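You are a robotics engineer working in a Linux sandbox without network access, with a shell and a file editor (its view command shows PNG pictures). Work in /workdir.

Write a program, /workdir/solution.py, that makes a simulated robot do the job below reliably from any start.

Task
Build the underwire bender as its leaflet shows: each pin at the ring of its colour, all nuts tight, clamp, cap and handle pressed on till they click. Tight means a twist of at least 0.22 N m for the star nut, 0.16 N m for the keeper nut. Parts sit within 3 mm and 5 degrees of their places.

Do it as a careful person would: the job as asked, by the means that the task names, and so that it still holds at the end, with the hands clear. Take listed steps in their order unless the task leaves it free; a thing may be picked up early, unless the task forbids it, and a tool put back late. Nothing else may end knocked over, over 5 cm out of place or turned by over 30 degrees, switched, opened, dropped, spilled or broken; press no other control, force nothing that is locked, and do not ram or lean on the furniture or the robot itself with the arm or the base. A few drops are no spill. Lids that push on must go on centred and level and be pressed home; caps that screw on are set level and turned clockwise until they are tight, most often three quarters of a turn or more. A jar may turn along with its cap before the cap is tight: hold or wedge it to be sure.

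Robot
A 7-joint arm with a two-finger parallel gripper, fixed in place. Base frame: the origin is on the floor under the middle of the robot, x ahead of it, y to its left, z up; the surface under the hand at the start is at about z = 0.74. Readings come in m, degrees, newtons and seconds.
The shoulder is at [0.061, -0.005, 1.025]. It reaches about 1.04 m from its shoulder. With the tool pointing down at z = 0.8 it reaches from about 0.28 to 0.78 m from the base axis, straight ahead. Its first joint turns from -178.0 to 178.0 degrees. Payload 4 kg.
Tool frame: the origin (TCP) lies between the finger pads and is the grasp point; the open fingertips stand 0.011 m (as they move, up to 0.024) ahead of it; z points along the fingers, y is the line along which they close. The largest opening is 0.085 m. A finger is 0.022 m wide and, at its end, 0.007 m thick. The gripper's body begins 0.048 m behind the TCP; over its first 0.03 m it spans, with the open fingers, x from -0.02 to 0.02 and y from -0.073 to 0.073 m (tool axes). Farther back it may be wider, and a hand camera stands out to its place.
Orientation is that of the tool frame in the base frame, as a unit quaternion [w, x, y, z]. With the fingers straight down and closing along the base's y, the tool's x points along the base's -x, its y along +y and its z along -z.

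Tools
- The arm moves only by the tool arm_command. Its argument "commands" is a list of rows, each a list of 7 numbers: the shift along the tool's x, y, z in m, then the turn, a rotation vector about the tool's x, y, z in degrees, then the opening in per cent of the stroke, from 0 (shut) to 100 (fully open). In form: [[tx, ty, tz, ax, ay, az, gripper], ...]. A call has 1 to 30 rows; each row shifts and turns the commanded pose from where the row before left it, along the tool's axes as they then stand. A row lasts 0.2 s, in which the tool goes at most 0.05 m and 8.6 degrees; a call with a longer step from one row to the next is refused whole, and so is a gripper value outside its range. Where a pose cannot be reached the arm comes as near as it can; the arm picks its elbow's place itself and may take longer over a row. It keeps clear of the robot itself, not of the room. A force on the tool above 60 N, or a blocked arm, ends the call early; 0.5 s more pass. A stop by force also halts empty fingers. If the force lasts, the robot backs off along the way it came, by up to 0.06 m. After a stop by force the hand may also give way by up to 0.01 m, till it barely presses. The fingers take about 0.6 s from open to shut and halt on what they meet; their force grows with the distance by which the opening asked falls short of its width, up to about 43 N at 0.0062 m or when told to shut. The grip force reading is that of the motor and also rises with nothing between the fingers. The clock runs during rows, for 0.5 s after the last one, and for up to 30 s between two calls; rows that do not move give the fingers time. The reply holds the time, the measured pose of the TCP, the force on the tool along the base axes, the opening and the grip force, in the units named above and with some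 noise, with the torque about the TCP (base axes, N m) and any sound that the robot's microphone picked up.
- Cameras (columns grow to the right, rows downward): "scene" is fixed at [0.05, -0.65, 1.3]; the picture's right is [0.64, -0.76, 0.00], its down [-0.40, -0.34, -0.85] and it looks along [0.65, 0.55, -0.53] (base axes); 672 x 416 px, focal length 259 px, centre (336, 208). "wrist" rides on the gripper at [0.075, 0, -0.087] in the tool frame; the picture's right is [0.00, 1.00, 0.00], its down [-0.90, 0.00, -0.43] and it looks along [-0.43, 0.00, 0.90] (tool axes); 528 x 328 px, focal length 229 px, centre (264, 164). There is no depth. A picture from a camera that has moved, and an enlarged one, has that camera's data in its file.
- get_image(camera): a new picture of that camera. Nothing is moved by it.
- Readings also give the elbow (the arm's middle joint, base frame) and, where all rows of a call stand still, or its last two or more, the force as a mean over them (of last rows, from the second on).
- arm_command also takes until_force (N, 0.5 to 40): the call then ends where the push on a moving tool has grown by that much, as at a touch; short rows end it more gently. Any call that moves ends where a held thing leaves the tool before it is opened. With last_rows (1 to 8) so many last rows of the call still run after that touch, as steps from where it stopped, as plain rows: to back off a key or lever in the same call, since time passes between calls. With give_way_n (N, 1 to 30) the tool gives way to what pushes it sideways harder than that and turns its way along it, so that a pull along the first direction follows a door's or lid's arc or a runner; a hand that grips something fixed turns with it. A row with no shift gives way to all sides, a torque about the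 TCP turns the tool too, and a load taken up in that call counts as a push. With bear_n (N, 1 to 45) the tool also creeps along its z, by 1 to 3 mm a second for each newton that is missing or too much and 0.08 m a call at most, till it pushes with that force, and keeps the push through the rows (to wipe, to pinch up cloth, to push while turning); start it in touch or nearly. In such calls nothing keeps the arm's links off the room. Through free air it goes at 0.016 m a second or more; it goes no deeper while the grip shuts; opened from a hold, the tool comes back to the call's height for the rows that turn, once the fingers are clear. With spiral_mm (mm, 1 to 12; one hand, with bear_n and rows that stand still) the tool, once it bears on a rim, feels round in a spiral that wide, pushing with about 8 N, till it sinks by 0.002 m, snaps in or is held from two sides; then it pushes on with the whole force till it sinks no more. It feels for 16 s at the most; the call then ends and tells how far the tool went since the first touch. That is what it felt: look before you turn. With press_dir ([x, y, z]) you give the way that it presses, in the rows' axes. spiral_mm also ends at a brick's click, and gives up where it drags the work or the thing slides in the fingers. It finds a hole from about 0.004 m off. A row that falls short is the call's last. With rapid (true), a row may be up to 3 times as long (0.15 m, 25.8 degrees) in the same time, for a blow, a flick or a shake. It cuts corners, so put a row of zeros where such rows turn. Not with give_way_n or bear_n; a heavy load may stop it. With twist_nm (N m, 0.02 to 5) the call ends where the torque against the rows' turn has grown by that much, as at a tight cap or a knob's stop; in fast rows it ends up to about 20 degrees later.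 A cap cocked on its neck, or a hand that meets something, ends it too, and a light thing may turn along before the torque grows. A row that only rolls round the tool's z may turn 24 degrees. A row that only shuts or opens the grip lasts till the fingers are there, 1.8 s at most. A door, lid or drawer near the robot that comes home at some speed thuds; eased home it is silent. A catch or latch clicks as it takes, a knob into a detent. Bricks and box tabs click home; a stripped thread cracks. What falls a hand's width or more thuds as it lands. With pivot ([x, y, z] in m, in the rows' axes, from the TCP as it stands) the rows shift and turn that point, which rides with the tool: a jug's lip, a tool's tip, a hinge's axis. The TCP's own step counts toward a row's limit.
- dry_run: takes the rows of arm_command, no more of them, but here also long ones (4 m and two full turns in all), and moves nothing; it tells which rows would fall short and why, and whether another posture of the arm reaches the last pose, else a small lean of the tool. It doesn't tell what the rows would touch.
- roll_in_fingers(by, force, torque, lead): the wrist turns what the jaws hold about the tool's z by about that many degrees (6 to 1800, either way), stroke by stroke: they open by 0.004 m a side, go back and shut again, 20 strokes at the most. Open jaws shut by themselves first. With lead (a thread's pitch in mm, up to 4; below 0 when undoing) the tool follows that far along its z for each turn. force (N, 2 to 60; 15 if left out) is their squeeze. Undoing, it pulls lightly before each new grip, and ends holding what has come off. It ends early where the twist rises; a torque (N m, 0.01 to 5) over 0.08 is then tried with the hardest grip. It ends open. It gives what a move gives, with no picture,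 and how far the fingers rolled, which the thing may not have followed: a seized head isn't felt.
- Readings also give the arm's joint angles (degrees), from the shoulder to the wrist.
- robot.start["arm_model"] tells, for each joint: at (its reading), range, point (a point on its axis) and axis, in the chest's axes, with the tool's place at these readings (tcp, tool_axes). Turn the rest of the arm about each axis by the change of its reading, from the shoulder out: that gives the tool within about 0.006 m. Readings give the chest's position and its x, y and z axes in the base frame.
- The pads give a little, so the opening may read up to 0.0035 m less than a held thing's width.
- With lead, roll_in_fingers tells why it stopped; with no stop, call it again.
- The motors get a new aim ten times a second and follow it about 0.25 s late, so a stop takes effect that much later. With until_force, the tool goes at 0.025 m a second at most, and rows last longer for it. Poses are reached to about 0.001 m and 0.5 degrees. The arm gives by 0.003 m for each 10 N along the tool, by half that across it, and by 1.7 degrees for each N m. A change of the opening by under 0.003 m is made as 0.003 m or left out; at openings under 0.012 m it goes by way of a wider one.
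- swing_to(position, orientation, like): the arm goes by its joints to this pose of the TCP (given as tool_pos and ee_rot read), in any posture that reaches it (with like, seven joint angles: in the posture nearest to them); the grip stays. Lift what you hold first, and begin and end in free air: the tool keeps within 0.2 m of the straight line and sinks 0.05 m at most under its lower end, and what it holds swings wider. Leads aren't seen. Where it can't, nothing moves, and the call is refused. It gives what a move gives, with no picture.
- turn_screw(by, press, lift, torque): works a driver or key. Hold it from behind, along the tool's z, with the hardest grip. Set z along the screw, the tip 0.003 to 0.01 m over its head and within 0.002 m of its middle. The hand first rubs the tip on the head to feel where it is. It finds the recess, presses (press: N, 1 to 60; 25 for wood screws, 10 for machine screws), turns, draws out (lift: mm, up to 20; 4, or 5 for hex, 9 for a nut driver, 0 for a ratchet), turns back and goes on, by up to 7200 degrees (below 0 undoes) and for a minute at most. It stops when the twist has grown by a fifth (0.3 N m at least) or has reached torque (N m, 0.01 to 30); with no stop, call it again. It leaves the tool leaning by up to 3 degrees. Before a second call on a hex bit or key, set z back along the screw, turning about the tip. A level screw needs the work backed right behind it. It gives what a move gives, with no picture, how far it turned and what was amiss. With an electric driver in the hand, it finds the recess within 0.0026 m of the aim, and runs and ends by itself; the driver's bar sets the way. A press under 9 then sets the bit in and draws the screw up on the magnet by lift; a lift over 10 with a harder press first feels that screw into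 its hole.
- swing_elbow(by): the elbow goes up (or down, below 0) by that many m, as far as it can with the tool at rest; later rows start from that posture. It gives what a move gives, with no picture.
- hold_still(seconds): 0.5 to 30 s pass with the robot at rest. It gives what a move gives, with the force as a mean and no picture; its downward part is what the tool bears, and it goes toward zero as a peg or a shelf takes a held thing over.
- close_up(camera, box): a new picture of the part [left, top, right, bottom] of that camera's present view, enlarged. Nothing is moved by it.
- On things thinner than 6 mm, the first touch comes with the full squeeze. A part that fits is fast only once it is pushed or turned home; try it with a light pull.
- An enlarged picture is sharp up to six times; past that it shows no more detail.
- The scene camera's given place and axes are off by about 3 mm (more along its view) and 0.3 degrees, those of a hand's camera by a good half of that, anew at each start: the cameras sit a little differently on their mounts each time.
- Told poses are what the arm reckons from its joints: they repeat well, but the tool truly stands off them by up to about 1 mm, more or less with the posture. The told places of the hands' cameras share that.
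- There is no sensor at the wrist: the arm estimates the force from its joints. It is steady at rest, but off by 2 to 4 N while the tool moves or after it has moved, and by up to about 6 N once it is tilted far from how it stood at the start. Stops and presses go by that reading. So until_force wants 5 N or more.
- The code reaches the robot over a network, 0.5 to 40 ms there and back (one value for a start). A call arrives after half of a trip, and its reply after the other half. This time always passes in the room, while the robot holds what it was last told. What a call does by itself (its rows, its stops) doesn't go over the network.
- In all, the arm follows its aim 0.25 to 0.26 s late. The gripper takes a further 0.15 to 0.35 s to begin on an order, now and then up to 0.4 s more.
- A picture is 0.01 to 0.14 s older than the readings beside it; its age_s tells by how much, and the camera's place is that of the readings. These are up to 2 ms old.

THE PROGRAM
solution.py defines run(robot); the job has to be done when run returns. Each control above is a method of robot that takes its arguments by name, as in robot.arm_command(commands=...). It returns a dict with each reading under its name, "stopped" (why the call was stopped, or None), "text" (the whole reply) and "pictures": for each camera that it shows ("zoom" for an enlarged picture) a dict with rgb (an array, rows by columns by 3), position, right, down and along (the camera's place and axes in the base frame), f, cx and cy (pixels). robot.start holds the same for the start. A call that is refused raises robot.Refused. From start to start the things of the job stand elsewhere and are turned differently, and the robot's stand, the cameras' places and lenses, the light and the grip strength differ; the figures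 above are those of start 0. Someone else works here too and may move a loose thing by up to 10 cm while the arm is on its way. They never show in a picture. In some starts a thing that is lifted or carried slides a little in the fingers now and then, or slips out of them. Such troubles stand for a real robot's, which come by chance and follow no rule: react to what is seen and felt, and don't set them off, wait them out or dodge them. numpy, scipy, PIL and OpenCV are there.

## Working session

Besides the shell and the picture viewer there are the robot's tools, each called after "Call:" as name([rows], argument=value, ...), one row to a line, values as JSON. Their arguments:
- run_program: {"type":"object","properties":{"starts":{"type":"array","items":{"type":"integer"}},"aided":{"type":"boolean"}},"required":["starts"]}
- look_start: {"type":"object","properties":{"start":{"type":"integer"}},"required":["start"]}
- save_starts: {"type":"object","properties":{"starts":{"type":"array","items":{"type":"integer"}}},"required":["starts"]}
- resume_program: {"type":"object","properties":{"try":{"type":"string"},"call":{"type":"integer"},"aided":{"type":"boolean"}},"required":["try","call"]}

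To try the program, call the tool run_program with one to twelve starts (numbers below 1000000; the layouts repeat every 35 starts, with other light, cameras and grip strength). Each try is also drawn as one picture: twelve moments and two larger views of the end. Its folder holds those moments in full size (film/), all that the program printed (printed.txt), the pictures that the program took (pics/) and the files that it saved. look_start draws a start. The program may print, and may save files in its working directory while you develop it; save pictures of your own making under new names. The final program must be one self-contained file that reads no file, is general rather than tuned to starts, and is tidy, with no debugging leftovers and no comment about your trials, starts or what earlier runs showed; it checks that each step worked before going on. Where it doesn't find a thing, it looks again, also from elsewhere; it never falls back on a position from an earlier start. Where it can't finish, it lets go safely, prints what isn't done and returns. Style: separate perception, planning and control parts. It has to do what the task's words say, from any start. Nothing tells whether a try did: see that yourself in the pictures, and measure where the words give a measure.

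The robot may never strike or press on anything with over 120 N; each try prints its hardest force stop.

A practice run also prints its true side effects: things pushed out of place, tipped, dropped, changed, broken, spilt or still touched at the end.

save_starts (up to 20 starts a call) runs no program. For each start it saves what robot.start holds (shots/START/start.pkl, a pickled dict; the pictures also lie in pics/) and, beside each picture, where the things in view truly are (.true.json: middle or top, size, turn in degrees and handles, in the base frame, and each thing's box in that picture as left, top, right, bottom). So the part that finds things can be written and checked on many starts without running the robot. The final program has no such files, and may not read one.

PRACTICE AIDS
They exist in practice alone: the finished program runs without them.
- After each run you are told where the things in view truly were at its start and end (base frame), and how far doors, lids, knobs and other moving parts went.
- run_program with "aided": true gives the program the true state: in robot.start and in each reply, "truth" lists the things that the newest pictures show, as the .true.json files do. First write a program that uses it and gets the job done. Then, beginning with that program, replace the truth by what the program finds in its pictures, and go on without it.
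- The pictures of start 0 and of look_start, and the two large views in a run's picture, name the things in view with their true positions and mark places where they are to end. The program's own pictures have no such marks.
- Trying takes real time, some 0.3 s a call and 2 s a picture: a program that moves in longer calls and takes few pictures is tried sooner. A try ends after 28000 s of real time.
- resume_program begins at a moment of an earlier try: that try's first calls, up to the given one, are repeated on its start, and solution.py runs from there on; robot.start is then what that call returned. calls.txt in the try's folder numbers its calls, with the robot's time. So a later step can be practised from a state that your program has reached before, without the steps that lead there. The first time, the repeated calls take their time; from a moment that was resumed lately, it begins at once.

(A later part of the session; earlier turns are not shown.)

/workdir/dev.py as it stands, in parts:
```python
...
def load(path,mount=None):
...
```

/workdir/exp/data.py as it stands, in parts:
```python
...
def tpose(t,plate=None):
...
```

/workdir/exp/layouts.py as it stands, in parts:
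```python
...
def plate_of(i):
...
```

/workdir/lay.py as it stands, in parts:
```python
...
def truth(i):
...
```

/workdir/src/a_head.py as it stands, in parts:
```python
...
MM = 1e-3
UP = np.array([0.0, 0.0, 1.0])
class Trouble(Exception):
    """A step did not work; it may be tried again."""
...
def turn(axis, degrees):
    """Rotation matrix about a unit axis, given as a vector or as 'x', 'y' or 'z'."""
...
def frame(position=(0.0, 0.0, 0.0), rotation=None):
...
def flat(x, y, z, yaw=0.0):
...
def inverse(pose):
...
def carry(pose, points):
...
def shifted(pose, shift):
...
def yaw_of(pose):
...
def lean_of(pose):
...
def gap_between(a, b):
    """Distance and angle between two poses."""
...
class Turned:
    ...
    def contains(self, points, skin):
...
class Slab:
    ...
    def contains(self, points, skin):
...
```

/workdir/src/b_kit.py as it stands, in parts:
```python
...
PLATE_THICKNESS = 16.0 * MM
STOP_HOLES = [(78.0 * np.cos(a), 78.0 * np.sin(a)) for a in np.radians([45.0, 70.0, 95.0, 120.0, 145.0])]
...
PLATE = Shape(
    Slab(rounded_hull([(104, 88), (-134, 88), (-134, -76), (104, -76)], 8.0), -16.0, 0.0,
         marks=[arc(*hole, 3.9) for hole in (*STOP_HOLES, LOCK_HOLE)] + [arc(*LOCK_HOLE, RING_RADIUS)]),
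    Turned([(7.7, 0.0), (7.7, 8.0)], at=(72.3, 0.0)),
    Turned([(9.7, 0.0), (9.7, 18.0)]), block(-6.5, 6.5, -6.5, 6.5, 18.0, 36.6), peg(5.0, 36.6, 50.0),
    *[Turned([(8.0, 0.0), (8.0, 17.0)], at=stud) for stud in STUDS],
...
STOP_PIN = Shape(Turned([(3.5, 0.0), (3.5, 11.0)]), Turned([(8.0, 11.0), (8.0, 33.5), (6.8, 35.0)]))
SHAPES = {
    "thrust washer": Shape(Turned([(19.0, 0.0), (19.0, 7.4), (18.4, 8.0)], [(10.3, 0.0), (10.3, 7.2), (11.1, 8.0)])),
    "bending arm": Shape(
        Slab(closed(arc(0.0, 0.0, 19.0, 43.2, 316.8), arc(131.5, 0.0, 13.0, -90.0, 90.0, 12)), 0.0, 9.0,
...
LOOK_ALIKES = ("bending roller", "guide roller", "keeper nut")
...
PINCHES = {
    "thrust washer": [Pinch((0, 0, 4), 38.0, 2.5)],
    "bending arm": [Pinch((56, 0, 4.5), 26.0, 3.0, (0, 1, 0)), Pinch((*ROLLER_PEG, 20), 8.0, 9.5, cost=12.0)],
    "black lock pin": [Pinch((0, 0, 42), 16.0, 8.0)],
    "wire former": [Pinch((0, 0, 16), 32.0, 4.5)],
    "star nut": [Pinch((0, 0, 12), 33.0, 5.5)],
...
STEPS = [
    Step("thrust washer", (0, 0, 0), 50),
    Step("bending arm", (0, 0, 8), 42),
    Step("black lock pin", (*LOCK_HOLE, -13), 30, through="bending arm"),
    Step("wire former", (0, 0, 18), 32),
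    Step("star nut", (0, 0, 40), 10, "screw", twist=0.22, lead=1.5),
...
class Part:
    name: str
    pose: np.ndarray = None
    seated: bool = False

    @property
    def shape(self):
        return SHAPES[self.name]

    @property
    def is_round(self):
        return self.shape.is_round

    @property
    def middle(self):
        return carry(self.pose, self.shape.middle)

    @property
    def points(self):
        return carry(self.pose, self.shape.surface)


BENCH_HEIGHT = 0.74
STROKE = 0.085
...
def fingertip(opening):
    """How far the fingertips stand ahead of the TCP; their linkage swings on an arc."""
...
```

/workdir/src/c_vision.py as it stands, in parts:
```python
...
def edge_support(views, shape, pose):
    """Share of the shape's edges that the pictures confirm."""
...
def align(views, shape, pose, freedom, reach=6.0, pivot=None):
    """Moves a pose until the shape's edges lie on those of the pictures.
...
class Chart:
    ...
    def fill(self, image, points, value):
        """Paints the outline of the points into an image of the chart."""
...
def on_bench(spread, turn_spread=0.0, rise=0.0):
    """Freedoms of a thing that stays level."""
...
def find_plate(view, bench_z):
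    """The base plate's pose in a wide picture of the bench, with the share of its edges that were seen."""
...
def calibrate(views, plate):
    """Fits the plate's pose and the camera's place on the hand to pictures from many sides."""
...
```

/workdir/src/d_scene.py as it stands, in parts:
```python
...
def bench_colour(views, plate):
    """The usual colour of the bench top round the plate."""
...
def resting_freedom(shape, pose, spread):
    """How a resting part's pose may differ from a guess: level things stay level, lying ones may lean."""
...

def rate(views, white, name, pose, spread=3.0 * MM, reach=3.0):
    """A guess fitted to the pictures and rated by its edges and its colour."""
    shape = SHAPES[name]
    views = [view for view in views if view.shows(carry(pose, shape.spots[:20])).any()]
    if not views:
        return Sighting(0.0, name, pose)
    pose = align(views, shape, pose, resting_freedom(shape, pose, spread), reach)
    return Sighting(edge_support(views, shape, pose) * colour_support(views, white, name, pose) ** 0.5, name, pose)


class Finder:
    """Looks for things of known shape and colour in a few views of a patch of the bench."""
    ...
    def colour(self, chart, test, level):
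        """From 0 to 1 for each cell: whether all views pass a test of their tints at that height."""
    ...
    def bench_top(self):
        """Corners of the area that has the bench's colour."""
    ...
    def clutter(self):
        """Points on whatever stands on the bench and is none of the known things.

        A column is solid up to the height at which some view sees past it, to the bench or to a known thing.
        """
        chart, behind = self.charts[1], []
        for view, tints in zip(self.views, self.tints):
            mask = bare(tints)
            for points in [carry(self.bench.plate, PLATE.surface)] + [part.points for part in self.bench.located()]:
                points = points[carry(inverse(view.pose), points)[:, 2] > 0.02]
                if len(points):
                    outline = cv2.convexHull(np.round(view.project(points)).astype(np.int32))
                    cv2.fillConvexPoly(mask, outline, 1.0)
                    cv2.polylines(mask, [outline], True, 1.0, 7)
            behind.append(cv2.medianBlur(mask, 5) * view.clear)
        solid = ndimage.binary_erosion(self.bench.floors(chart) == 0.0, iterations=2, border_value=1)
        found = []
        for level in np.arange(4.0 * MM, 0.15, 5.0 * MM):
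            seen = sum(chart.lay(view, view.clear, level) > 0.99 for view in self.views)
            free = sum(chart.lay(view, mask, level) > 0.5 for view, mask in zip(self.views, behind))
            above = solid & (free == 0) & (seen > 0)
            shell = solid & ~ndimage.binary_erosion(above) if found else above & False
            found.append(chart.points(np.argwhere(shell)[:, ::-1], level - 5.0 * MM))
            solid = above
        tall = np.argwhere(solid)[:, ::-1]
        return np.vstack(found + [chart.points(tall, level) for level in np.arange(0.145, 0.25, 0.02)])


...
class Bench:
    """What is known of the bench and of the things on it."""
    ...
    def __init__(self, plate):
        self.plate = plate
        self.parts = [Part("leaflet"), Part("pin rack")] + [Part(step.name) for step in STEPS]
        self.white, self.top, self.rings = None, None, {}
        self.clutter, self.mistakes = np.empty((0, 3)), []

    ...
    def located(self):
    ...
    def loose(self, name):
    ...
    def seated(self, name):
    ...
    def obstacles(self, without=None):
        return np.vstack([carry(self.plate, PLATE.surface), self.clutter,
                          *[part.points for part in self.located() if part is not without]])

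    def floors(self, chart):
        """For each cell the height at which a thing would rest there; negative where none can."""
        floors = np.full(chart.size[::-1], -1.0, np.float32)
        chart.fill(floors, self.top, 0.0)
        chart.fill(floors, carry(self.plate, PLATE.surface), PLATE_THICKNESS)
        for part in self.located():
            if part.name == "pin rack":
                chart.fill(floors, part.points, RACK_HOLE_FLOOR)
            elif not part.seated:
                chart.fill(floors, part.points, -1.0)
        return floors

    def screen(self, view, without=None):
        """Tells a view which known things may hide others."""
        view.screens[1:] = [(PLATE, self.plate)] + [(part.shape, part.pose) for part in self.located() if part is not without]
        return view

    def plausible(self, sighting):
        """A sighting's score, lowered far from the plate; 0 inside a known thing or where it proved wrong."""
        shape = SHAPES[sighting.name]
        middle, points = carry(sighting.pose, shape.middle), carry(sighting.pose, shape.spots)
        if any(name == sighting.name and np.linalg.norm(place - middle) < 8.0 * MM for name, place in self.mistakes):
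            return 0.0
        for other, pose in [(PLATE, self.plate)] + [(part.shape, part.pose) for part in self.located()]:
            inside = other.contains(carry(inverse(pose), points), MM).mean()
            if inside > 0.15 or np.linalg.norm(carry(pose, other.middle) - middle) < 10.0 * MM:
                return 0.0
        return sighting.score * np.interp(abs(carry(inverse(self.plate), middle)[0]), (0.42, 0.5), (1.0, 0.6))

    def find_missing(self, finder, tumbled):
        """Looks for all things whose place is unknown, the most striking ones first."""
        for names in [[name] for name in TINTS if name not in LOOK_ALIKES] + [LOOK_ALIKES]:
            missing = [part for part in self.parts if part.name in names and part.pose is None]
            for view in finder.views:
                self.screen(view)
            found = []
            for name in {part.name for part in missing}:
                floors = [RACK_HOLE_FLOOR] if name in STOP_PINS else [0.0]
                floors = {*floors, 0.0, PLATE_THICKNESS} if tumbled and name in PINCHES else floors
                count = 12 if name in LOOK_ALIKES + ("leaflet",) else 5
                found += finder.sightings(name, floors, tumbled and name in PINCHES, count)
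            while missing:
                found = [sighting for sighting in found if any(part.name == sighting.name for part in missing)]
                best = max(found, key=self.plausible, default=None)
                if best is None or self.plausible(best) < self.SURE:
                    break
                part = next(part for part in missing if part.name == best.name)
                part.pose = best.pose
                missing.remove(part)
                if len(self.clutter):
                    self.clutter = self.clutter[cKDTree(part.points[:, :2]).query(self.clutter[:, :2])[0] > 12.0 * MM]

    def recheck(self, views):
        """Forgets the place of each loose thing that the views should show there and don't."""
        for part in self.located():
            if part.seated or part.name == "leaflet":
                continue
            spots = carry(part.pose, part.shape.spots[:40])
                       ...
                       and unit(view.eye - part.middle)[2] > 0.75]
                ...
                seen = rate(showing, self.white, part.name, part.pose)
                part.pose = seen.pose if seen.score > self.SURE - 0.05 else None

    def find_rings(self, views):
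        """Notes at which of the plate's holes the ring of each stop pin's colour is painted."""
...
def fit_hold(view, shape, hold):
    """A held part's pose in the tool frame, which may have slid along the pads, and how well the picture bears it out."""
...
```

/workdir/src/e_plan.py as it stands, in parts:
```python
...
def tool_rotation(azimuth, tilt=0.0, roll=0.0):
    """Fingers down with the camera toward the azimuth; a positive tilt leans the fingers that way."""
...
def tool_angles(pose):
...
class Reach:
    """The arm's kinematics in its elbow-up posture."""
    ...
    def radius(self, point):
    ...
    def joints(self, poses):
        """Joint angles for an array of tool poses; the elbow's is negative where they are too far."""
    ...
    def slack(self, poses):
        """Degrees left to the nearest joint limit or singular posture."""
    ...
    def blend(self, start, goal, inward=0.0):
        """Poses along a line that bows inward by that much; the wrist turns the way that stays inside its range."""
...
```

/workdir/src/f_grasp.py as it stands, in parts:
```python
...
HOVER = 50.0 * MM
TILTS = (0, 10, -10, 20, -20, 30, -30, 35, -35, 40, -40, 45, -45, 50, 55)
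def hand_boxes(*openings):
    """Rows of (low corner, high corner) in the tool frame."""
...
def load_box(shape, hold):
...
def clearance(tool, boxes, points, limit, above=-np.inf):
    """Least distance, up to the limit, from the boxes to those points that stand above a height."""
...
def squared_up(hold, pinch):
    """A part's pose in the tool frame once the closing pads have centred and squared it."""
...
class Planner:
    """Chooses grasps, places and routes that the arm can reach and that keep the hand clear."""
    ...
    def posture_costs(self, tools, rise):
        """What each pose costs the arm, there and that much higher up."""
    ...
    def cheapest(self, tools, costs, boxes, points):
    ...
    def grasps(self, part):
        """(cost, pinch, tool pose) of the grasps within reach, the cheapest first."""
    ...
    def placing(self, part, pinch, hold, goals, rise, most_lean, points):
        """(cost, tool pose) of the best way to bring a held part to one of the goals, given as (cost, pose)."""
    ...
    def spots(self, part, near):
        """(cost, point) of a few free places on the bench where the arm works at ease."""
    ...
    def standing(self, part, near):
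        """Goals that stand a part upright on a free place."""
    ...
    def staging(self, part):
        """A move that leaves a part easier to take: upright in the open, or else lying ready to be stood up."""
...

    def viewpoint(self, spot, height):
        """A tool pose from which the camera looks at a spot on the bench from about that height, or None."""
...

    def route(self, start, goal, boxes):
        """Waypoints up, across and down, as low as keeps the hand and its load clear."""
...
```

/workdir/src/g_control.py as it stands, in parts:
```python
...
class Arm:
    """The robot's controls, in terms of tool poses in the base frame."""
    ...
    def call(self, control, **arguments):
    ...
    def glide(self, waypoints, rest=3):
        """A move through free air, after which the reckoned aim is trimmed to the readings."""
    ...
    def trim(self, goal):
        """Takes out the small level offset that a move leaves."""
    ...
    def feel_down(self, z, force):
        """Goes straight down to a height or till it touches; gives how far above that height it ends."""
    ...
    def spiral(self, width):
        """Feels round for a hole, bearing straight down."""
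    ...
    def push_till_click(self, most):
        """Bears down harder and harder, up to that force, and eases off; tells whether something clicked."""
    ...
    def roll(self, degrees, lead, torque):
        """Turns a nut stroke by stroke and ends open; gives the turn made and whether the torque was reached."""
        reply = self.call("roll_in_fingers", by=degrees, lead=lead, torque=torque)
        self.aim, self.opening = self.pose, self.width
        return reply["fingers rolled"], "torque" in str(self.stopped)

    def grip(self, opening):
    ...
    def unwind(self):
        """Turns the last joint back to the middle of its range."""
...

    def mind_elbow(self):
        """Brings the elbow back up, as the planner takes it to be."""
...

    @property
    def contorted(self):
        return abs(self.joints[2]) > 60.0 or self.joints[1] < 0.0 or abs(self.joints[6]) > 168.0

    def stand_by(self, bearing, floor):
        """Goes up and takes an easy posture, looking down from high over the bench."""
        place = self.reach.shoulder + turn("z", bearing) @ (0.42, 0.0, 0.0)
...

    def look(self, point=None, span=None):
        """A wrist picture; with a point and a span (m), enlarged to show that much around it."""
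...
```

```bash
cd /workdir && python3 - <<'EOF'
def sub(path, old, new, count=1):
    s=open(path).read()
    assert old in s, (path, old)
    open(path,'w').write(s.replace(old,new,count))
sub('src/b_kit.py','''SHAPES = {
''','''SHAPES = {
    "base plate": PLATE,
''')
sub('src/b_kit.py','''    pose: np.ndarray = None
    seated: bool = False
''','''    pose: np.ndarray = None         # None while it is held or lost
    seated: bool = False
    last_seen: np.ndarray = None    # where to begin a search for it
''')
p='src/d_scene.py'
sub(p,'''        self.plate = plate
        self.parts = [Part("leaflet"), Part("pin rack")] + [Part(step.name) for step in STEPS]
''','''        self.base = Part("base plate", plate, seated=True)
        self.parts = [self.base, Part("leaflet"), Part("pin rack")] + [Part(step.name) for step in STEPS]
''')
sub(p,'''    @property
    def origin(self):''','''    @property
    def plate(self):
        return self.base.pose

    @property
    def origin(self):''')
sub(p,'''        return np.vstack([carry(self.plate, PLATE.surface), self.clutter,
                          *[part.points for part in self.located() if part is not without]])''','''        return np.vstack([self.clutter, *[part.points for part in self.located() if part is not without]])''')
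sub(p,'''chart.fill(floors, carry(self.plate, PLATE.surface), PLATE_THICKNESS)''','''chart.fill(floors, self.base.points, PLATE_THICKNESS)''')
sub(p,'''[(PLATE, self.plate)] + [(part.shape, part.pose) for part in self.located() if part is not without]''','''[(part.shape, part.pose) for part in self.located() if part is not without]''')
sub(p,'''        for other, pose in [(PLATE, self.plate)] + [(part.shape, part.pose) for part in self.located()]:
            inside = other.contains(carry(inverse(pose), points), MM).mean()
            if inside > 0.15 or np.linalg.norm(carry(pose, other.middle) - middle) < 10.0 * MM:
''','''        for other in self.located():
            inside = other.shape.contains(carry(inverse(other.pose), points), MM).mean()
            if inside > 0.15 or np.linalg.norm(other.middle - middle) < 10.0 * MM:
''')
sub(p,'''            for points in [carry(self.bench.plate, PLATE.surface)] + [part.points for part in self.bench.located()]:
''','''            for points in (part.points for part in self.bench.located()):
''')
sub(p,'''    def find_missing(self, finder, tumbled):''','''    def find_missing(self, finder, tumbled, least=SURE):''')
sub(p,'''self.plausible(best) < self.SURE:''','''self.plausible(best) < least:''')
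sub(p,'''                part.pose = best.pose
''','''                part.pose = best.pose
''')
sub(p,'''    def recheck(self, views):''','''    def disown(self, part):
        """Notes that a part is not where it was taken to be."""
        self.mistakes.append((part.name, part.middle))
        part.pose = None

    def recheck(self, views):''')
sub(p,'''                part.pose = seen.pose if seen.score > self.SURE - 0.05 else None
''','''                part.last_seen, part.pose = part.middle, seen.pose if seen.score > self.SURE - 0.05 else None
''')
sub(p,'''    """A guess fitted to the pictures and rated by its edges and its colour."""''','''    """A guess fitted to the pictures and rated by its edges and its colour."""''')
sub(p,'''def rate(views, white, name, pose, spread=3.0 * MM, reach=3.0):''','''def rate(views, white, name, pose, freedom=None, reach=3.0):''')
sub(p,'''resting_freedom(shape, pose, spread), reach)''','''freedom or resting_freedom(shape, pose, 3.0 * MM), reach)''')
p='src/f_grasp.py'
sub(p,'''    def viewpoint(self, spot, height):''','''    def pressing(self, part):
        """A tool pose that sets the shut fingertips on top of a part, or None."""
        top = carry(part.pose, part.shape.box[1] * UP)
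        rotations = [tool_rotation(azimuth, tilt) for azimuth in range(0, 360, 10) for tilt in (0, 10, -10, 20)]
        tools = [frame(top - fingertip(0.0) * rotation[:, 2], rotation) for rotation in rotations]
        return self.cheapest(tools, self.posture_costs(tools, HOVER), hand_boxes(0.0), self.bench.obstacles(part))[1]

    def viewpoint(self, spot, height):''')
EOF
cat > src/h_job.py <<'EOF'


# ======================================================================== the job

class Scout:
    """Takes the hand's camera round the bench to find the plate and the parts."""
    SURVEY = ((0.0, -0.02), (0.12, -0.15), (0.36, -0.15), (0.24, -0.02), (0.36, 0.11), (0.12, 0.11),
              (-0.12, 0.11), (-0.36, 0.11), (-0.24, -0.02), (-0.36, -0.15), (-0.12, -0.15))
    AROUND = ((0.0, 0.0), (0.09, -0.06), (0.09, 0.08), (-0.09, 0.08), (-0.09, -0.06))
    WHOLE = np.array([(-0.54, -0.27), (0.52, 0.32)])
    CLOSE_SCORE = 0.33

    def __init__(self, arm):
        self.arm = arm
        self.bench = Bench(self._find_plate())
        self.planner = Planner(arm.reach, self.bench)

    def _find_plate(self):
        bearing = self.arm.reach.bearing(self.arm.pose[:3, 3])
        for swerve in (0.0, -30.0, 30.0, -60.0, 60.0):
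            self.arm.stand_by(bearing + swerve, BENCH_HEIGHT)
            support, plate = find_plate(self.arm.look(), BENCH_HEIGHT)
            if support > 0.62:
                return plate
        raise Trouble("the base plate is not in sight")

    def _look_from(self, tools):
        views, self.arm.opening = [], STROKE
        for tool in tools:
            try:
                self.arm.glide(self.planner.route(self.arm.aim, tool, hand_boxes(STROKE)))
                views.append(self.arm.look())
                self.arm.mind_elbow()
            except Trouble:
                self.arm.stand_by(self.arm.reach.bearing(self.bench.plate[:3, 3]), self.bench.z)
        if not views:
            raise Trouble("the camera cannot be brought there")
        return views

    def _look_at(self, spots, height):
        tools = [self.planner.viewpoint(carry(self.bench.origin, (x, y, 0.0)), height) for x, y in spots]
        return self._look_from([tool for tool in tools if tool is not None])

    def survey(self):
        """Maps the bench, and learns from the plate how the camera sits on the hand."""
        arm, bench = self.arm, self.bench
        views = self._look_at(self.SURVEY, 0.30)
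        bench.base.pose = align(views, PLATE, bench.plate, on_bench(3.0 * MM, 1.0, 3.0 * MM))
        above = carry(bench.plate, (-0.02, -0.03, 0.12))
        tools = [frame(above, tool_rotation(arm.reach.bearing(above) + swerve)) for swerve in (-120, -40, 40, 120)]
        close = self._look_from([tool for tool in tools if arm.reach.slack([tool])[0] > 0.0])
        bench.base.pose, arm.mount = calibrate(views + close, bench.plate)
        bench.white = bench_colour(views, bench.plate)
        bench.find_rings(views + close)
        finder = Finder(views, bench, *self.WHOLE)
        bench.top = finder.bench_top()
        bench.find_missing(finder, tumbled=False)
        bench.clutter = finder.clutter()

    def search(self, part):
        """Looks for a lost part round the place where it was last seen, then all over the bench."""
        bench = self.bench
        if part.last_seen is not None:
            centre = carry(inverse(bench.origin), part.last_seen)[:2]
            views = self._look_at(np.clip(centre + self.AROUND, (-0.42, -0.2), (0.4, 0.16)), 0.24)
            bench.recheck(views)
            bench.find_missing(Finder(views, bench, centre - 0.17, centre + 0.17), tumbled=True, least=0.4)
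        if part.pose is None:
            views = self._look_at(self.SURVEY, 0.27)
            bench.recheck(views)
            bench.find_missing(Finder(views, bench, *self.WHOLE), tumbled=True)
        if part.pose is None:
            raise Trouble("it is nowhere in sight")

    def _close_look(self, part, pose, margin):
        view = self.arm.look(carry(pose, part.shape.middle), 1.15 * part.shape.size.max() + margin)
        return self.bench.screen(view, part)

    def inspect(self, part):
        """Makes sure from close by that a loose part is where it is thought to be, and refines its pose."""
        view, white = self._close_look(part, part.pose, 0.03), self.bench.white
        spin = 0.0 if part.is_round and abs(part.pose[2, 2]) > 0.9 else 3.0
        freedom = on_bench(3.0 * MM, spin, 0.4 * MM)
        seen = rate([view], white, part.name, part.pose, freedom, 10.0)
        rivals = [rate([view], white, name, part.pose, freedom, 10.0).score
                  for name in LOOK_ALIKES if part.name in LOOK_ALIKES and name != part.name and not spin]
        if seen.score < max([self.CLOSE_SCORE] + [0.85 * score for score in rivals]):
            part.last_seen = part.middle if part.last_seen is None else part.last_seen
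            self.bench.disown(part)
            raise Trouble("it is not where it was seen")
        part.pose = seen.pose
        part.last_seen = part.middle

    def sight_hold(self, part, hold):
        """How a part sits in the fingers."""
        view = self.arm.look(carry(self.arm.pose @ hold, part.shape.middle), 1.1 * part.shape.size.max() + 0.02)
        hold, support = fit_hold(view, part.shape, hold)
        if support < 0.42:
            raise Trouble("it has shifted in the fingers")
        return hold

    def sight_seat(self, step, part, hold):
        """Where a step's part has to enter and where it has to end, as the camera sees it from this posture."""
        bench, view = self.bench, self.arm.look()

        def refit(thing, guess, freedom, pivot):
            bench.screen(view, thing).screens.append((part.shape, view.tool @ hold))
            pose = align([view], thing.shape, guess, freedom, 4.0, pivot)
            if edge_support([view], thing.shape, pose) < 0.45:
                raise Trouble(f"the {thing.name} is not where it should be")
            return pose

        offset = refit(bench.base, bench.plate, on_bench(MM, 0.2, 0.5 * MM), bench.seat(step)[:3, 3]) @ inverse(bench.plate)
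        if step.carrier or step.through:
            other = bench.seated(step.carrier or step.through)
            guess = offset @ other.pose
            other.pose = inverse(offset) @ refit(other, guess, on_bench(0.5 * MM, 1.5, 0.3 * MM), guess[:3, 3])
        seat = offset @ bench.seat(step)
        if not step.through:
            return seat[:3, 3], seat
        return np.append(carry(offset @ other.pose, np.array(step.seat) * MM)[:2], seat[2, 3]), seat

    def find_on_peg(self, part, step):
        """Looks for a part on the line of its seat, and tells whether it is there."""
        seat = self.bench.seat(step)
        view = self._close_look(part, seat, 0.05)
        freedom = on_bench(0.5 * MM, float(not part.is_round), MM)
        found = [rate([view], self.bench.white, part.name, shifted(seat, height * MM * UP), freedom, 4.0)
                 for height in np.arange(0.0, step.entry + 2.0, 3.0)]
        least = max(self.CLOSE_SCORE, 0.9 * max(seen.score for seen in found))
        part.pose = next((seen.pose for seen in found if seen.score >= least), None)
        part.last_seen = seat[:3, 3]
        return part.pose is not None


class Builder:
    """Carries out the leaflet's steps, checking each and trying again after a mishap."""
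    ATTEMPTS = 12
    MOST_LEAN = {"loose": 45.0, "press": 10.0, "screw": 0.0}
    LOOK_GAP = 22.0 * MM
    TOUCH, MOST_PUSH, TWIST_MARGIN = 8.0, 49.0, 1.55

    def __init__(self, arm, scout):
        self.arm, self.scout, self.bench, self.planner = arm, scout, scout.bench, scout.planner
        self.part = self.move = None

    def carry_out(self, step):
        for _ in range(self.ATTEMPTS):
            try:
                self.free_hand(step)
                if self._attempt(step):
                    return
            except Trouble as trouble:
                print(f"{step.name}: {trouble}; trying again")
        raise Trouble(f"the {step.name} could not be fitted")

    def _attempt(self, step):
        """One go at a step; False where it only got the part into a better position."""
        part = next((part for part in self.bench.loose(step.name) if self._is_started(part, step)), None)
        tight = False
        if part is None:
            part, move, direct = self._choose(step)
            self._take(part, move)
            if not direct:
                self._set_down([(0.0, move.place @ move.hold)])
                return False
            self._insert(step)
            tight = step.fit == "screw" and self._tighten(step)
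            self._let_go(step)
        elif step.fit == "screw":
            self._grasp(part, self._move_to_seat(part, step))
            tight = self._tighten(step)
            self._let_go(step)
        if step.fit == "press":
            self._press(part, step)
        if self._height(part, step) > 2.5 * MM or (step.fit == "screw" and not tight):
            raise Trouble("it is not home yet")
        part.seated = True
        if part.is_round:
            part.pose = self.bench.seat(step)
        return True

    def _height(self, part, step):
        """How far a part stands over its seat; infinite unless it is on the seat's line."""
        if part.pose is None:
            return np.inf
        offset = inverse(self.bench.seat(step)) @ part.pose
        askew = lean_of(offset) > 5.0 or (not part.is_round and abs(yaw_of(offset)) > 4.0)
        return np.inf if askew or np.linalg.norm(offset[:2, 3]) > 2.5 * MM else offset[2, 3]

    def _is_started(self, part, step):
        """Whether a part is already so far on its peg that it need not be taken off again."""
        return self._height(part, step) < (2.5 if step.fit == "loose" else step.entry / 2.0) * MM

    def _move_to_seat(self, part, step):
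        return self.planner.move(part, [(0.0, self.bench.seat(step))], step.entry * MM + self.LOOK_GAP, self.MOST_LEAN[step.fit])

    def _choose(self, step):
        """A part for the step and a move for it, and whether that move ends on the seat."""
        if all(part.pose is None for part in self.bench.loose(step.name)):
            self.scout.search(self.bench.loose(step.name)[0])
        parts = [part for part in self.bench.loose(step.name) if part.pose is not None]
        for direct in (True, False):
            moves = [(part, self._move_to_seat(part, step) if direct else self.planner.staging(part)) for part in parts]
            moves = [(part, move, direct) for part, move in moves if move is not None]
            if moves:
                return min(moves, key=lambda choice: choice[1].cost)
        parts[0].last_seen, parts[0].pose = parts[0].middle, None
        raise Trouble("the fingers cannot get at it")

    def _travel(self, goal):
        arm = self.arm
        boxes = hand_boxes(arm.width, arm.opening)
        if self.part is not None:
            boxes = np.vstack([hand_boxes(arm.width), load_box(self.part.shape, self.move.hold)])
        arm.glide(self.planner.route(arm.aim, goal, boxes))

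    @property
    def _holding(self):
        return self.arm.opening == 0.0 and self.arm.width > 2.0 * MM

    def _grasp(self, part, move):
        arm, before = self.arm, part.pose
        if move is None:
            raise Trouble("the fingers cannot get at it")
        arm.opening = move.opening
        self._travel(shifted(move.pick, HOVER * UP))
        self.scout.inspect(part)
        if np.any(np.greater(gap_between(before, part.pose), (6.0 * MM, 6.0))):
            raise Trouble("it has shifted")
        pick = part.pose @ inverse(before) @ move.pick
        arm.glide([shifted(pick, (HOVER - 5.0 * MM) * UP)], rest=0)
        if all(arm.feel_down(pick[2, 3], self.TOUCH) > 2.0 * MM for _ in range(2)):
            part.pose = None
            arm.glide([shifted(pick, HOVER * UP)], rest=0)
            raise Trouble("the fingers met something on the way down")
        arm.grip(0.0)
        if not -4.5 * MM < arm.width - move.pinch.width * MM < 2.5 * MM:
            part.pose = None
            arm.grip(move.opening)
            arm.rise(HOVER)
            raise Trouble("the fingers did not close on it")
        goal = move.place @ move.hold
        move.hold = squared_up(inverse(arm.pose) @ part.pose, move.pinch)
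        move.place = goal @ inverse(move.hold)
        self.part, self.move, part.pose = part, move, None

    def _take(self, part, move):
        self._grasp(part, move)
        self.arm.rise(HOVER)

    def _carry(self, goals, rise, most_lean):
        """Brings the held part over a goal, and plans anew if it has slid in the fingers."""
        part, move = self.part, self.move
        for _ in range(3):
            if move.place is None:
                move.place = self.planner.placing(part, move.pinch, move.hold, goals, rise, most_lean, self.bench.obstacles())[1]
            if move.place is None:
                raise Trouble("it cannot be set down as it is held")
            self._travel(shifted(move.place, rise * UP))
            if not self._holding:
                raise Trouble("it has slipped out")
            goal, before = move.place @ move.hold, move.hold
            move.hold = self.scout.sight_hold(part, before)
            slide = np.linalg.norm(carry(move.hold, part.shape.middle) - carry(before, part.shape.middle))
            move.place = goal @ inverse(move.hold) if slide < 2.5 * MM and gap_between(before, move.hold)[1] < 4.0 else None
            if move.place is not None:
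                return
        raise Trouble("it keeps sliding in the fingers")

    def _set_down(self, goals):
        arm, part, move = self.arm, self.part, self.move
        self._carry(goals, 0.03, max(TILTS))
        arm.glide([shifted(move.place, 8.0 * MM * UP)], rest=0)
        arm.feel_down(move.place[2, 3] - 1.5 * MM, 6.0)
        self._open()
        part.pose = move.place @ move.hold
        arm.rise(HOVER)

    def _open(self):
        self.arm.grip(max(self.move.opening, self.arm.width + 2.0 * MM))
        self.part.last_seen = carry(self.arm.pose @ self.move.hold, self.part.shape.middle)
        self.part = self.move = None

    def _insert(self, step):
        """Lowers the held part on to its peg or into its hole."""
        arm, part, move = self.arm, self.part, self.move
        rise = step.entry * MM + self.LOOK_GAP
        for _ in range(3):
            self._carry([(0.0, self.bench.seat(step))], rise, self.MOST_LEAN[step.fit])
            entry, seat = self.scout.sight_seat(step, part, move.hold)
            if part.is_round:
                seat = seat @ flat(0.0, 0.0, 0.0, yaw_of(inverse(seat) @ move.place @ move.hold))
            move.place = seat @ inverse(move.hold)
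            if step.fit == "screw":
                if np.linalg.norm(move.hold[:2, 3]) > 1.8 * MM or lean_of(move.hold) < 176.5:
                    raise Trouble("it is not in line with the hand")
                rotation = tool_rotation(tool_angles(move.place)[0])
                move.place = frame(seat[:3, 3] - rotation @ move.hold[:3, 3], rotation)
            if self._lower(step, seat[:3, 3] - entry):
                return
            arm.glide([shifted(arm.aim, (move.place[2, 3] + rise - arm.aim[2, 3]) * UP)], rest=0)
        raise Trouble("it does not go on")

    def _lower(self, step, sidestep):
        """Goes down by feel, with a sidestep once the tip is through a hole; tells whether the part got far enough."""
        arm, home = self.arm, self.move.place[2, 3]
        ready = shifted(self.move.place, (step.entry + 3.0) * MM * UP - sidestep)
        arm.glide([ready])
        arm.trim(ready)

        def sink(height, leeway):
            if arm.feel_down(home + height, self.TOUCH) > leeway and self._holding:
                arm.spiral(3.0 * MM)
                arm.feel_down(home + height, self.TOUCH)
            if not self._holding:
                raise Trouble("it has slipped out")
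            return arm.pose[2, 3] - home - height < leeway

        if step.through:
            if not sink((step.entry - 12.0) * MM, 3.0 * MM):
                return False
            arm.trim(self.move.place)
        return sink(-MM, {"loose": 3.0, "press": step.entry / 2.0, "screw": step.entry + 3.0}[step.fit] * MM)

    def _tighten(self, step):
        """Screws the nut between the fingers down; tells whether the twist has risen well over the least asked for."""
        arm, lowest, tight = self.arm, self.move.place[2, 3] - 3.0 * MM, False
        for _ in range(6):
            turns = (arm.pose[2, 3] - lowest) / (step.lead * MM)
            if tight or turns < 0.25:
                break
            tight = arm.roll(min(360.0 * turns, 1800.0), step.lead, self.TWIST_MARGIN * step.twist)
        return tight

    def _let_go(self, step):
        """Opens the fingers, draws back and looks whether the part has stayed on."""
        arm, part = self.arm, self.part
        self._open()
        arm.rise(step.entry * MM + 0.035)
        if step.fit == "screw":
            arm.unwind()
        if not self.scout.find_on_peg(part, step):
            raise Trouble("it has not stayed on")

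    def _press(self, part, step):
        """Pushes a part home with the shut fingertips."""
        arm, tool = self.arm, self.planner.pressing(part)
        if tool is None or not self._is_started(part, step):
            raise Trouble("it cannot be pressed as it stands")
        arm.grip(0.0)
        self._travel(shifted(tool, 12.0 * MM * UP))
        arm.feel_down(tool[2, 3] - 4.0 * MM, 6.0)
        clicked = arm.push_till_click(self.MOST_PUSH)
        arm.rise(0.04)
        arm.grip(0.05)
        if not (self.scout.find_on_peg(part, step) and clicked):
            raise Trouble("it has not clicked")

    def free_hand(self, step):
        """Sets down or looks after whatever a mishap has left in the fingers, and eases the arm's posture."""
        arm, part, move = self.arm, self.part, self.move
        if part is not None and self._holding:
            try:
                move.place = None
                self._set_down(self.planner.standing(part, arm.pose[:3, 3]))
            except Trouble:
                if self.part is not None and self._holding:
                    self._lay_aside()
        if self.part is not None:
            self._open()
            arm.rise(HOVER)
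            if np.linalg.norm((part.last_seen - self.bench.seat(step)[:3, 3])[:2]) < 0.02:
                self.scout.find_on_peg(part, step)
        if arm.contorted:
            arm.stand_by(arm.reach.bearing(self.bench.plate[:3, 3]), self.bench.z)
        arm.mind_elbow()

    def _lay_aside(self):
        """Lowers the hand over a free place till whatever it holds touches the bench."""
        arm = self.arm
        for _, spot in self.planner.spots(self.part, arm.pose[:3, 3])[:1]:
            self._travel(frame(spot + 0.09 * UP, tool_rotation(arm.reach.bearing(spot))))
        arm.feel_down(self.bench.z, 6.0)


def run(robot):
    arm, builder, done = Arm(robot), None, 0
    try:
        scout = Scout(arm)
        scout.survey()
        builder = Builder(arm, scout)
        for step in STEPS:
            builder.carry_out(step)
            done += 1
        print("The bender is built.")
    except Trouble as trouble:
        print(f"Giving up: {trouble}. Not done: {', '.join(step.name for step in STEPS[done:])}.")
    try:
        if builder is not None:
            builder.free_hand(STEPS[min(done, len(STEPS) - 1)])
        arm.opening = STROKE
        arm.rise(0.08)
    except Trouble as trouble:
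        print(f"The hand could not be drawn back further: {trouble}.")
EOF
python3 - <<'EOF'
def sub(path, old, new, count=1):
    s=open(path).read()
    assert old in s, (path, old)
    open(path,'w').write(s.replace(old,new,count))
sub('/workdir/src/g_control.py','''"""Turns a nut stroke by stroke and ends open; gives the turn made and whether the torque was reached."""
        reply = self.call("roll_in_fingers", by=degrees, lead=lead, torque=torque)
        self.aim, self.opening = self.pose, self.width
        return reply["fingers rolled"], "torque" in str(self.stopped)''','''"""Turns a nut stroke by stroke and ends open; tells whether the torque was reached."""
        self.call("roll_in_fingers", by=float(degrees), lead=lead, torque=torque)
        self.aim, self.opening = self.pose, self.width
        return "rose to the torque" in str(self.stopped)''')
EOF
cat > exp/plan.py <<'EOF'
from exp.data import *
from exp.layouts import plate_of
from lay import truth
def world(i):
    P=plate_of(i); B=Bench(P); T=[t for t in truth(i) if t['name'] in PINCHES]
    B.top=carry(B.origin,[(-0.54,-0.215,0),(0.52,-0.215,0),(0.52,0.32,0),(-0.54,0.32,0)]); B.rings={'red stop pin':STOP_HOLES[3],'green stop pin':STOP_HOLES[1]}
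    B.parts[1].pose=B.origin@frame((-0.018,0.14,0.0035),turn('x',60)); B.parts[2].pose=B.origin@flat(0.1885,0.04,0)
    for t in T:
        p=[p for p in B.parts if p.name==t['name'] and p.pose is None]
        if p: p[0].pose=tpose(t)
    for n,y in (('red stop pin',0.084),('green stop pin',0.04)):
        p=B.loose(n)[0]
        if p.pose is None: p.pose=B.origin@flat(0.1885,y,0.023)
    return B
class A: pass
if __name__=='__main__':
  for i in (range(int(sys.argv[1]),35,2) if len(sys.argv)==2 else map(int,sys.argv[2:])):
    s=pickle.load(open(f'shots/{i}/start.pkl','rb')); reach=Reach(s); B=world(i); pl=Planner(reach,B); out=[]; t0=time.time()
    sc=A(); sc.bench=B; sc.planner=pl; b=Builder(None,sc)
    nv=sum(pl.viewpoint(carry(B.origin,(x,y,0)),0.3) is None for x,y in Scout.SURVEY)
    if nv: out.append(f'{nv} views lacking')
    at=pl.viewpoint(carry(B.origin,(0,0,0)),0.3)
    for step in STEPS:
        parts=[p for p in B.loose(step.name) if p.pose is not None]
        if not parts:
            p=B.loose(step.name)[0]; out.append('?'+step.name)
        else:
          note=''
          for k in range(5):
            try: p,m,direct=b._choose(step)
            except Trouble as e: note+=' FAIL'; p=parts[0]; break
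            try:
                pl.route(at,shifted(m.pick,HOVER*UP),hand_boxes(m.opening)); keep=p.pose; p.pose=None
                at=shifted(m.place,(step.entry*MM+0.022 if direct else 0.03)*UP)
                pl.route(shifted(m.pick,HOVER*UP),at,np.vstack([hand_boxes(m.pinch.width*MM),load_box(p.shape,m.hold)]))
            except Trouble: note+=' NOROUTE'
            p.pose=m.place@m.hold; at=shifted(m.place,(step.entry*MM+0.035 if direct else 0.05)*UP)
            if not direct or m.cost>25: note+=' %s%.0f(%.0f,%.0f)'%('D' if direct else 'S' if p.pose[2,2]>0.9 else 'L',m.cost,tool_angles(m.pick)[1],tool_angles(m.place)[1])
            if direct: break
          else: note+=' LOOP'
          if note: out.append(step.name.split()[-1]+note)
        p.pose=B.seat(step); p.seated=True
        if step.fit=='press':
            t=pl.pressing(p)
            if t is None or abs(tool_angles(t)[1])>1: out.append('press %s %s'%(step.name,t is not None and round(tool_angles(t)[1])))
    print(i,'%.0fs'%(time.time()-t0),'; '.join(out),flush=True)
EOF
export OMP_NUM_THREADS=1 OPENBLAS_NUM_THREADS=1; (python3 -m exp.plan 0 > v/p0.txt 2>&1 & python3 -m exp.plan 1 > v/p1.txt 2>&1; wait); cat v/p0.txt v/p1.txt | sort -n
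```

```text
0 5s nut S2(10,10); handle L35(10,-0) S31(45,-45); cap S7(20,20)
1 3s handle L33(10,-0) S30(45,-45); ?guide roller
2 5s former NOROUTE; nut S2(10,10); handle L17(-0,-2) S30(45,-45); ?keeper nut
3 8s handle L22(-10,-8) S30(45,-45); nut S2(10,10); nut S40(30,30)
4 5s handle L46(40,-5) S30(45,-45); ?roller cap
5 5s handle L17(-0,2) S30(45,-45); ?keeper nut
6 5s handle S30(45,-43); cap S7(20,20); ?keeper nut
7 5s pin FAIL; handle S29(45,-43); ?keeper nut
8 6s handle L18(-0,-2) S31(45,-45); ?roller cap; roller D25(10,10)
9 5s handle L17(-0,2) S30(45,-45); ?keeper nut
10 5s handle S53(40,-48); ?roller cap
11 2s ?bending roller; ?wire clamp; handle S33(-35,53); ?roller cap
12 3s washer NOROUTE; ?keeper nut
13 11s handle L17(-0,-2) S30(45,-45); roller FAIL; ?keeper nut
14 5s former NOROUTE; handle L17(-0,2) S30(45,-45); ?keeper nut
15 3s handle S31(-35,53); ?keeper nut
16 4s handle L22(-10,-12) S31(45,-45); ?roller cap
17 5s nut S3(10,10); handle L19(10,8) S30(45,-45); roller D34(20,20); ?keeper nut
18 3s handle S29(45,-43); ?keeper nut
19 5s pin FAIL; handle S29(45,-43); ?keeper nut
20 4s handle L19(-0,2) S30(45,-45); plate NOROUTE; ?keeper nut
21 4s clamp S7(20,20); handle S48(-35,53); ?keeper nut
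22 5s nut S2(10,10); handle L18(0,-2) S30(45,-45); ?keeper nut
23 5s handle L59(50,48) NOROUTE S30(45,-45); ?keeper nut
24 4s ?bending roller; handle L33(-0,2) S30(45,-45)
25 17s former NOROUTE; handle S29(40,-48); roller FAIL; ?keeper nut
26 16s handle L19(-0,-2) S31(45,-45); roller FAIL; ?keeper nut
27 7s handle S30(45,-43); roller D46(10,10); nut S2(10,10); ?keeper nut
28 6s former NOROUTE; handle L17(-0,2) S30(45,-45); roller D26(-10,-10); ?keeper nut
29 3s arm NOROUTE; ?keeper nut
30 6s handle L19(-0,2) S32(45,-45); ?keeper nut
31 5s handle L17(-0,-2) S30(45,-45); ?keeper nut
32 9s former NOROUTE; handle L22(10,12) S30(45,-45); roller D56(20,20); ?keeper nut
33 3s former NOROUTE; nut S2(10,10); ?guide roller; plate NOROUTE D28(-30,-30)
34 14s handle L17(-0,-2) S30(45,-45); ?roller cap; roller FAIL
```

```bash
cd /workdir && cat > exp/t7.py <<'EOF'
from exp.plan import *
def upto(i,name,nth=0):
    s=pickle.load(open(f'shots/{i}/start.pkl','rb')); reach=Reach(s); B=world(i); pl=Planner(reach,B)
    sc=A(); sc.bench=B; sc.planner=pl; b=Builder(None,sc)
    for step in STEPS:
        if step.name==name:
            if nth==0: return B,pl,b,step
            nth-=1
        c=[p for p in B.loose(step.name)]
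        if len(c)>1:
            try: c=[b._choose(step)[0]]
            except Exception: pass
        c[0].pose=B.seat(step); c[0].seated=True
if __name__=='__main__':
  for i,name in [(2,'wire former'),(14,'wire former'),(33,'wire former'),(12,'thrust washer'),(20,'keeper plate'),(29,'bending arm'),(23,'arm handle')]:
    B,pl,b,step=upto(i,name); p,m,d=b._choose(step)
    a=shifted(m.pick,HOVER*UP); c=shifted(m.place,(step.entry*MM+0.022)*UP)
    print(i,name,carry(inverse(B.plate),p.middle)*1e3,'pick',np.round(pl.reach.joints([a])[0]),tool_angles(a),'place',np.round(pl.reach.joints([c])[0]),tool_angles(c))
    print('    ',np.round(pl.reach.slack(pl.reach.blend(a,c))))
  for i,name,n in [(7,'black lock pin',0),(19,'black lock pin',0),(13,'guide roller',2),(25,'guide roller',2),(26,'guide roller',2),(34,'guide roller',2)]:
    B,pl,b,step=upto(i,name,n); p=[p for p in B.loose(name) if p.pose is not None][0]
    G=pl.grasps(p); pts=B.obstacles(p)
    print(i,name,p.middle,carry(inverse(B.plate),p.middle)*1e3,round(lean_of(p.pose)),'r %.3f'%pl.reach.radius(p.middle),len(G),[round(clearance(t,hand_boxes(pi.width*MM,pi.width*MM+0.008),pts,0.01)*1e3,1) for c,pi,t in G[:40]])
EOF
python3 -m exp.t7
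```

```text
2 wire former [-285.    93.5   -5. ] pick [  23.   79.    0.   15.  -31.   68. -116.] [-100.  -35.    0.] place [ 32.  73.   0.  21.  30. 103.  61.] [ 90. -35.  -0.]
     [-71. -71. -71. -71. -71. -71. -71. -71. -71. -71. -71. -71. -71. -71. -71. -71. -71. -71. -71. -71. -71. -71. -71. -71. -71. -71. -71. -71. -71. -71. -71. -71. -71. -71. -71. -71. -71. -71. -71.
 -71. -71. -71. -71. -71. -71. -71. -71.   7.]
14 wire former [-328.   182.5   -5. ] pick [ 33.  73.   0.  20.   2.  77. -14.] [20. 10. -0.] place [  7.  38.   0.  89.  -7.  62. 146.] [149.  10.  -0.]
     [14. 20. 25. 29. 33. 36. 39. 42. 45. 45. 45. 44. 44. 44. 43. 42. 41. 41. 40. 39. 39. 38. 38. 37. 36. 36. 35. 34. 29. 25. 21. 17. 12.]
33 wire former [-316.   171.5   -5. ] pick [31. 76.  0. 23.  1. 46. -2.] [30. 35. -0.] place [ 23.  38.   0. 101.  61.  23. -90.] [-13.  35.  -0.]
     [19. 25. 21. 19. 17. 15. 13. 12. 11. 10. 10. 10.  9.  9. 10. 10. 10. 10. 11.]
12 thrust washer [-369.61  173.85  -12.  ] pick [-21.  73.  -0.  22.  -0.  75.   1.] [-20.  10.  -0.] place [-50.  35.  -0.  97.  -0.  38.   1.] [-50.  10.  -0.]
     [18. 25. 31. 37. 41. 43. 41. 39. 37. 36. 35. 33. 32. 31. 30. 29. 28. 28. 27. 26. 26.]
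20 keeper plate [266.  250.5 -12. ] pick [-7. 73. -0. 24. -3. 63.  9.] [ 1.13 20.   -0.  ] place [ 21.  54.   0.  60. -19.  75. 121.] [136.13  20.     0.  ]
     [16. 21. 25. 28. 31. 34. 36. 38. 40. 41. 41. 41. 42. 43. 43. 44. 45. 46. 47. 48. 48. 48. 48. 48. 47. 47. 47. 46. 45. 44. 42. 41. 39. 37.]
29 bending arm [-342.   147.5    1. ] pick [ 34.  73.   0.  22.   7.  78. -46.] [-11.  10.  -0.] place [   5.   39.    0.   89.   12.   54. -102.] [-90.  10.  -0.]
     [17. 23. 29. 34. 38. 42. 45. 48. 46. 45. 43. 42. 41. 40. 39. 38. 37. 36. 35. 34. 33. 33.]
23 arm handle [259.  202.5  -4. ] pick [ -26.   54.   -0.   90. -115.   24.  137.] [ 3. 50. -0.] place [-53.  63.  -0.  66. -44.  79. 134.] [60. 48. -0.]
     [16. 19. 23. 26. 29. 30. 30. 30. 30. 29. 29. 28. 27. 26. 24.]
7 black lock pin [0.51 0.07 0.76] [118.  -55.5   2. ] 115 r 0.460 30 [0.0, 0.0, 0.0, 0.0, 0.0, 0.0, 0.0, 0.0, 0.0, 0.0, 0.0, 0.0, 0.0, 0.0, 0.0, 0.0, 0.0, 0.0, 0.0, 0.0, 0.0, 0.0, 0.0, 0.0, 0.0, 0.0, 0.0, 0.0, 0.0, 0.0]
19 black lock pin [ 0.65 -0.14  0.75] [235.  -17.5  -8. ] 90 r 0.609 30 [0.0, 0.0, 0.0, 0.0, 0.0, 0.0, 0.0, 0.0, 0.0, 0.0, 0.0, 0.0, 0.0, 0.0, 0.0, 0.0, 0.0, 0.0, 0.0, 0.3, 0.3, 0.0, 0.0, 0.0, 0.0, 0.0, 0.0, 0.0, 0.0, 0.3]
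13 guide roller [0.66 0.22 0.75] [-75.  137.5  -9. ] 0 r 0.635 324 [0.0, 0.0, 0.0, 0.0, 0.0, 0.0, 0.0, 0.0, 0.0, 0.0, 0.0, 0.0, 0.0, 0.0, 0.0, 0.0, 0.0, 0.0, 0.0, 0.0, 0.0, 0.0, 0.0, 0.0, 0.0, 0.0, 0.0, 0.0, 0.0, 0.0, 0.0, 0.0, 0.0, 0.0, 0.0, 0.0, 0.0, 0.0, 0.0, 0.0]
25 guide roller [ 0.55 -0.04  0.75] [136.   32.5  -9. ] 0 r 0.494 376 [0.0, 0.0, 0.0, 0.0, 0.0, 0.0, 0.0, 0.0, 0.0, 0.0, 0.0, 0.0, 0.0, 0.0, 0.0, 0.0, 0.0, 0.0, 0.0, 0.0, 0.0, 0.0, 0.0, 0.0, 0.0, 0.0, 0.0, 0.0, 0.0, 0.0, 0.0, 0.0, 0.0, 0.0, 0.0, 0.0, 0.0, 0.0, 0.0, 0.0]
26 guide roller [ 0.75 -0.09  0.75] [128.  130.5  -9. ] 0 r 0.695 260 [0.0, 0.0, 0.0, 0.0, 0.0, 0.0, 0.0, 0.0, 0.0, 0.0, 0.0, 0.0, 0.0, 0.0, 0.0, 0.0, 0.0, 0.0, 0.0, 0.0, 0.0, 0.0, 0.0, 0.0, 0.0, 0.0, 0.0, 0.0, 0.0, 0.0, 0.0, 0.0, 0.0, 0.0, 0.0, 0.0, 0.0, 0.0, 0.0, 0.0]
34 guide roller [0.7  0.18 0.75] [ 13.  130.5  -9. ] 0 r 0.665 305 [0.0, 0.0, 0.0, 0.0, 0.0, 0.0, 0.0, 0.0, 0.0, 0.0, 0.0, 0.0, 0.0, 0.0, 0.0, 0.0, 0.0, 0.0, 0.0, 0.0, 0.0, 0.0, 0.0, 0.0, 0.0, 0.0, 0.0, 0.0, 0.0, 0.0, 0.0, 0.0, 0.0, 0.0, 0.0, 0.0, 0.0, 0.0, 0.0, 0.0]
```

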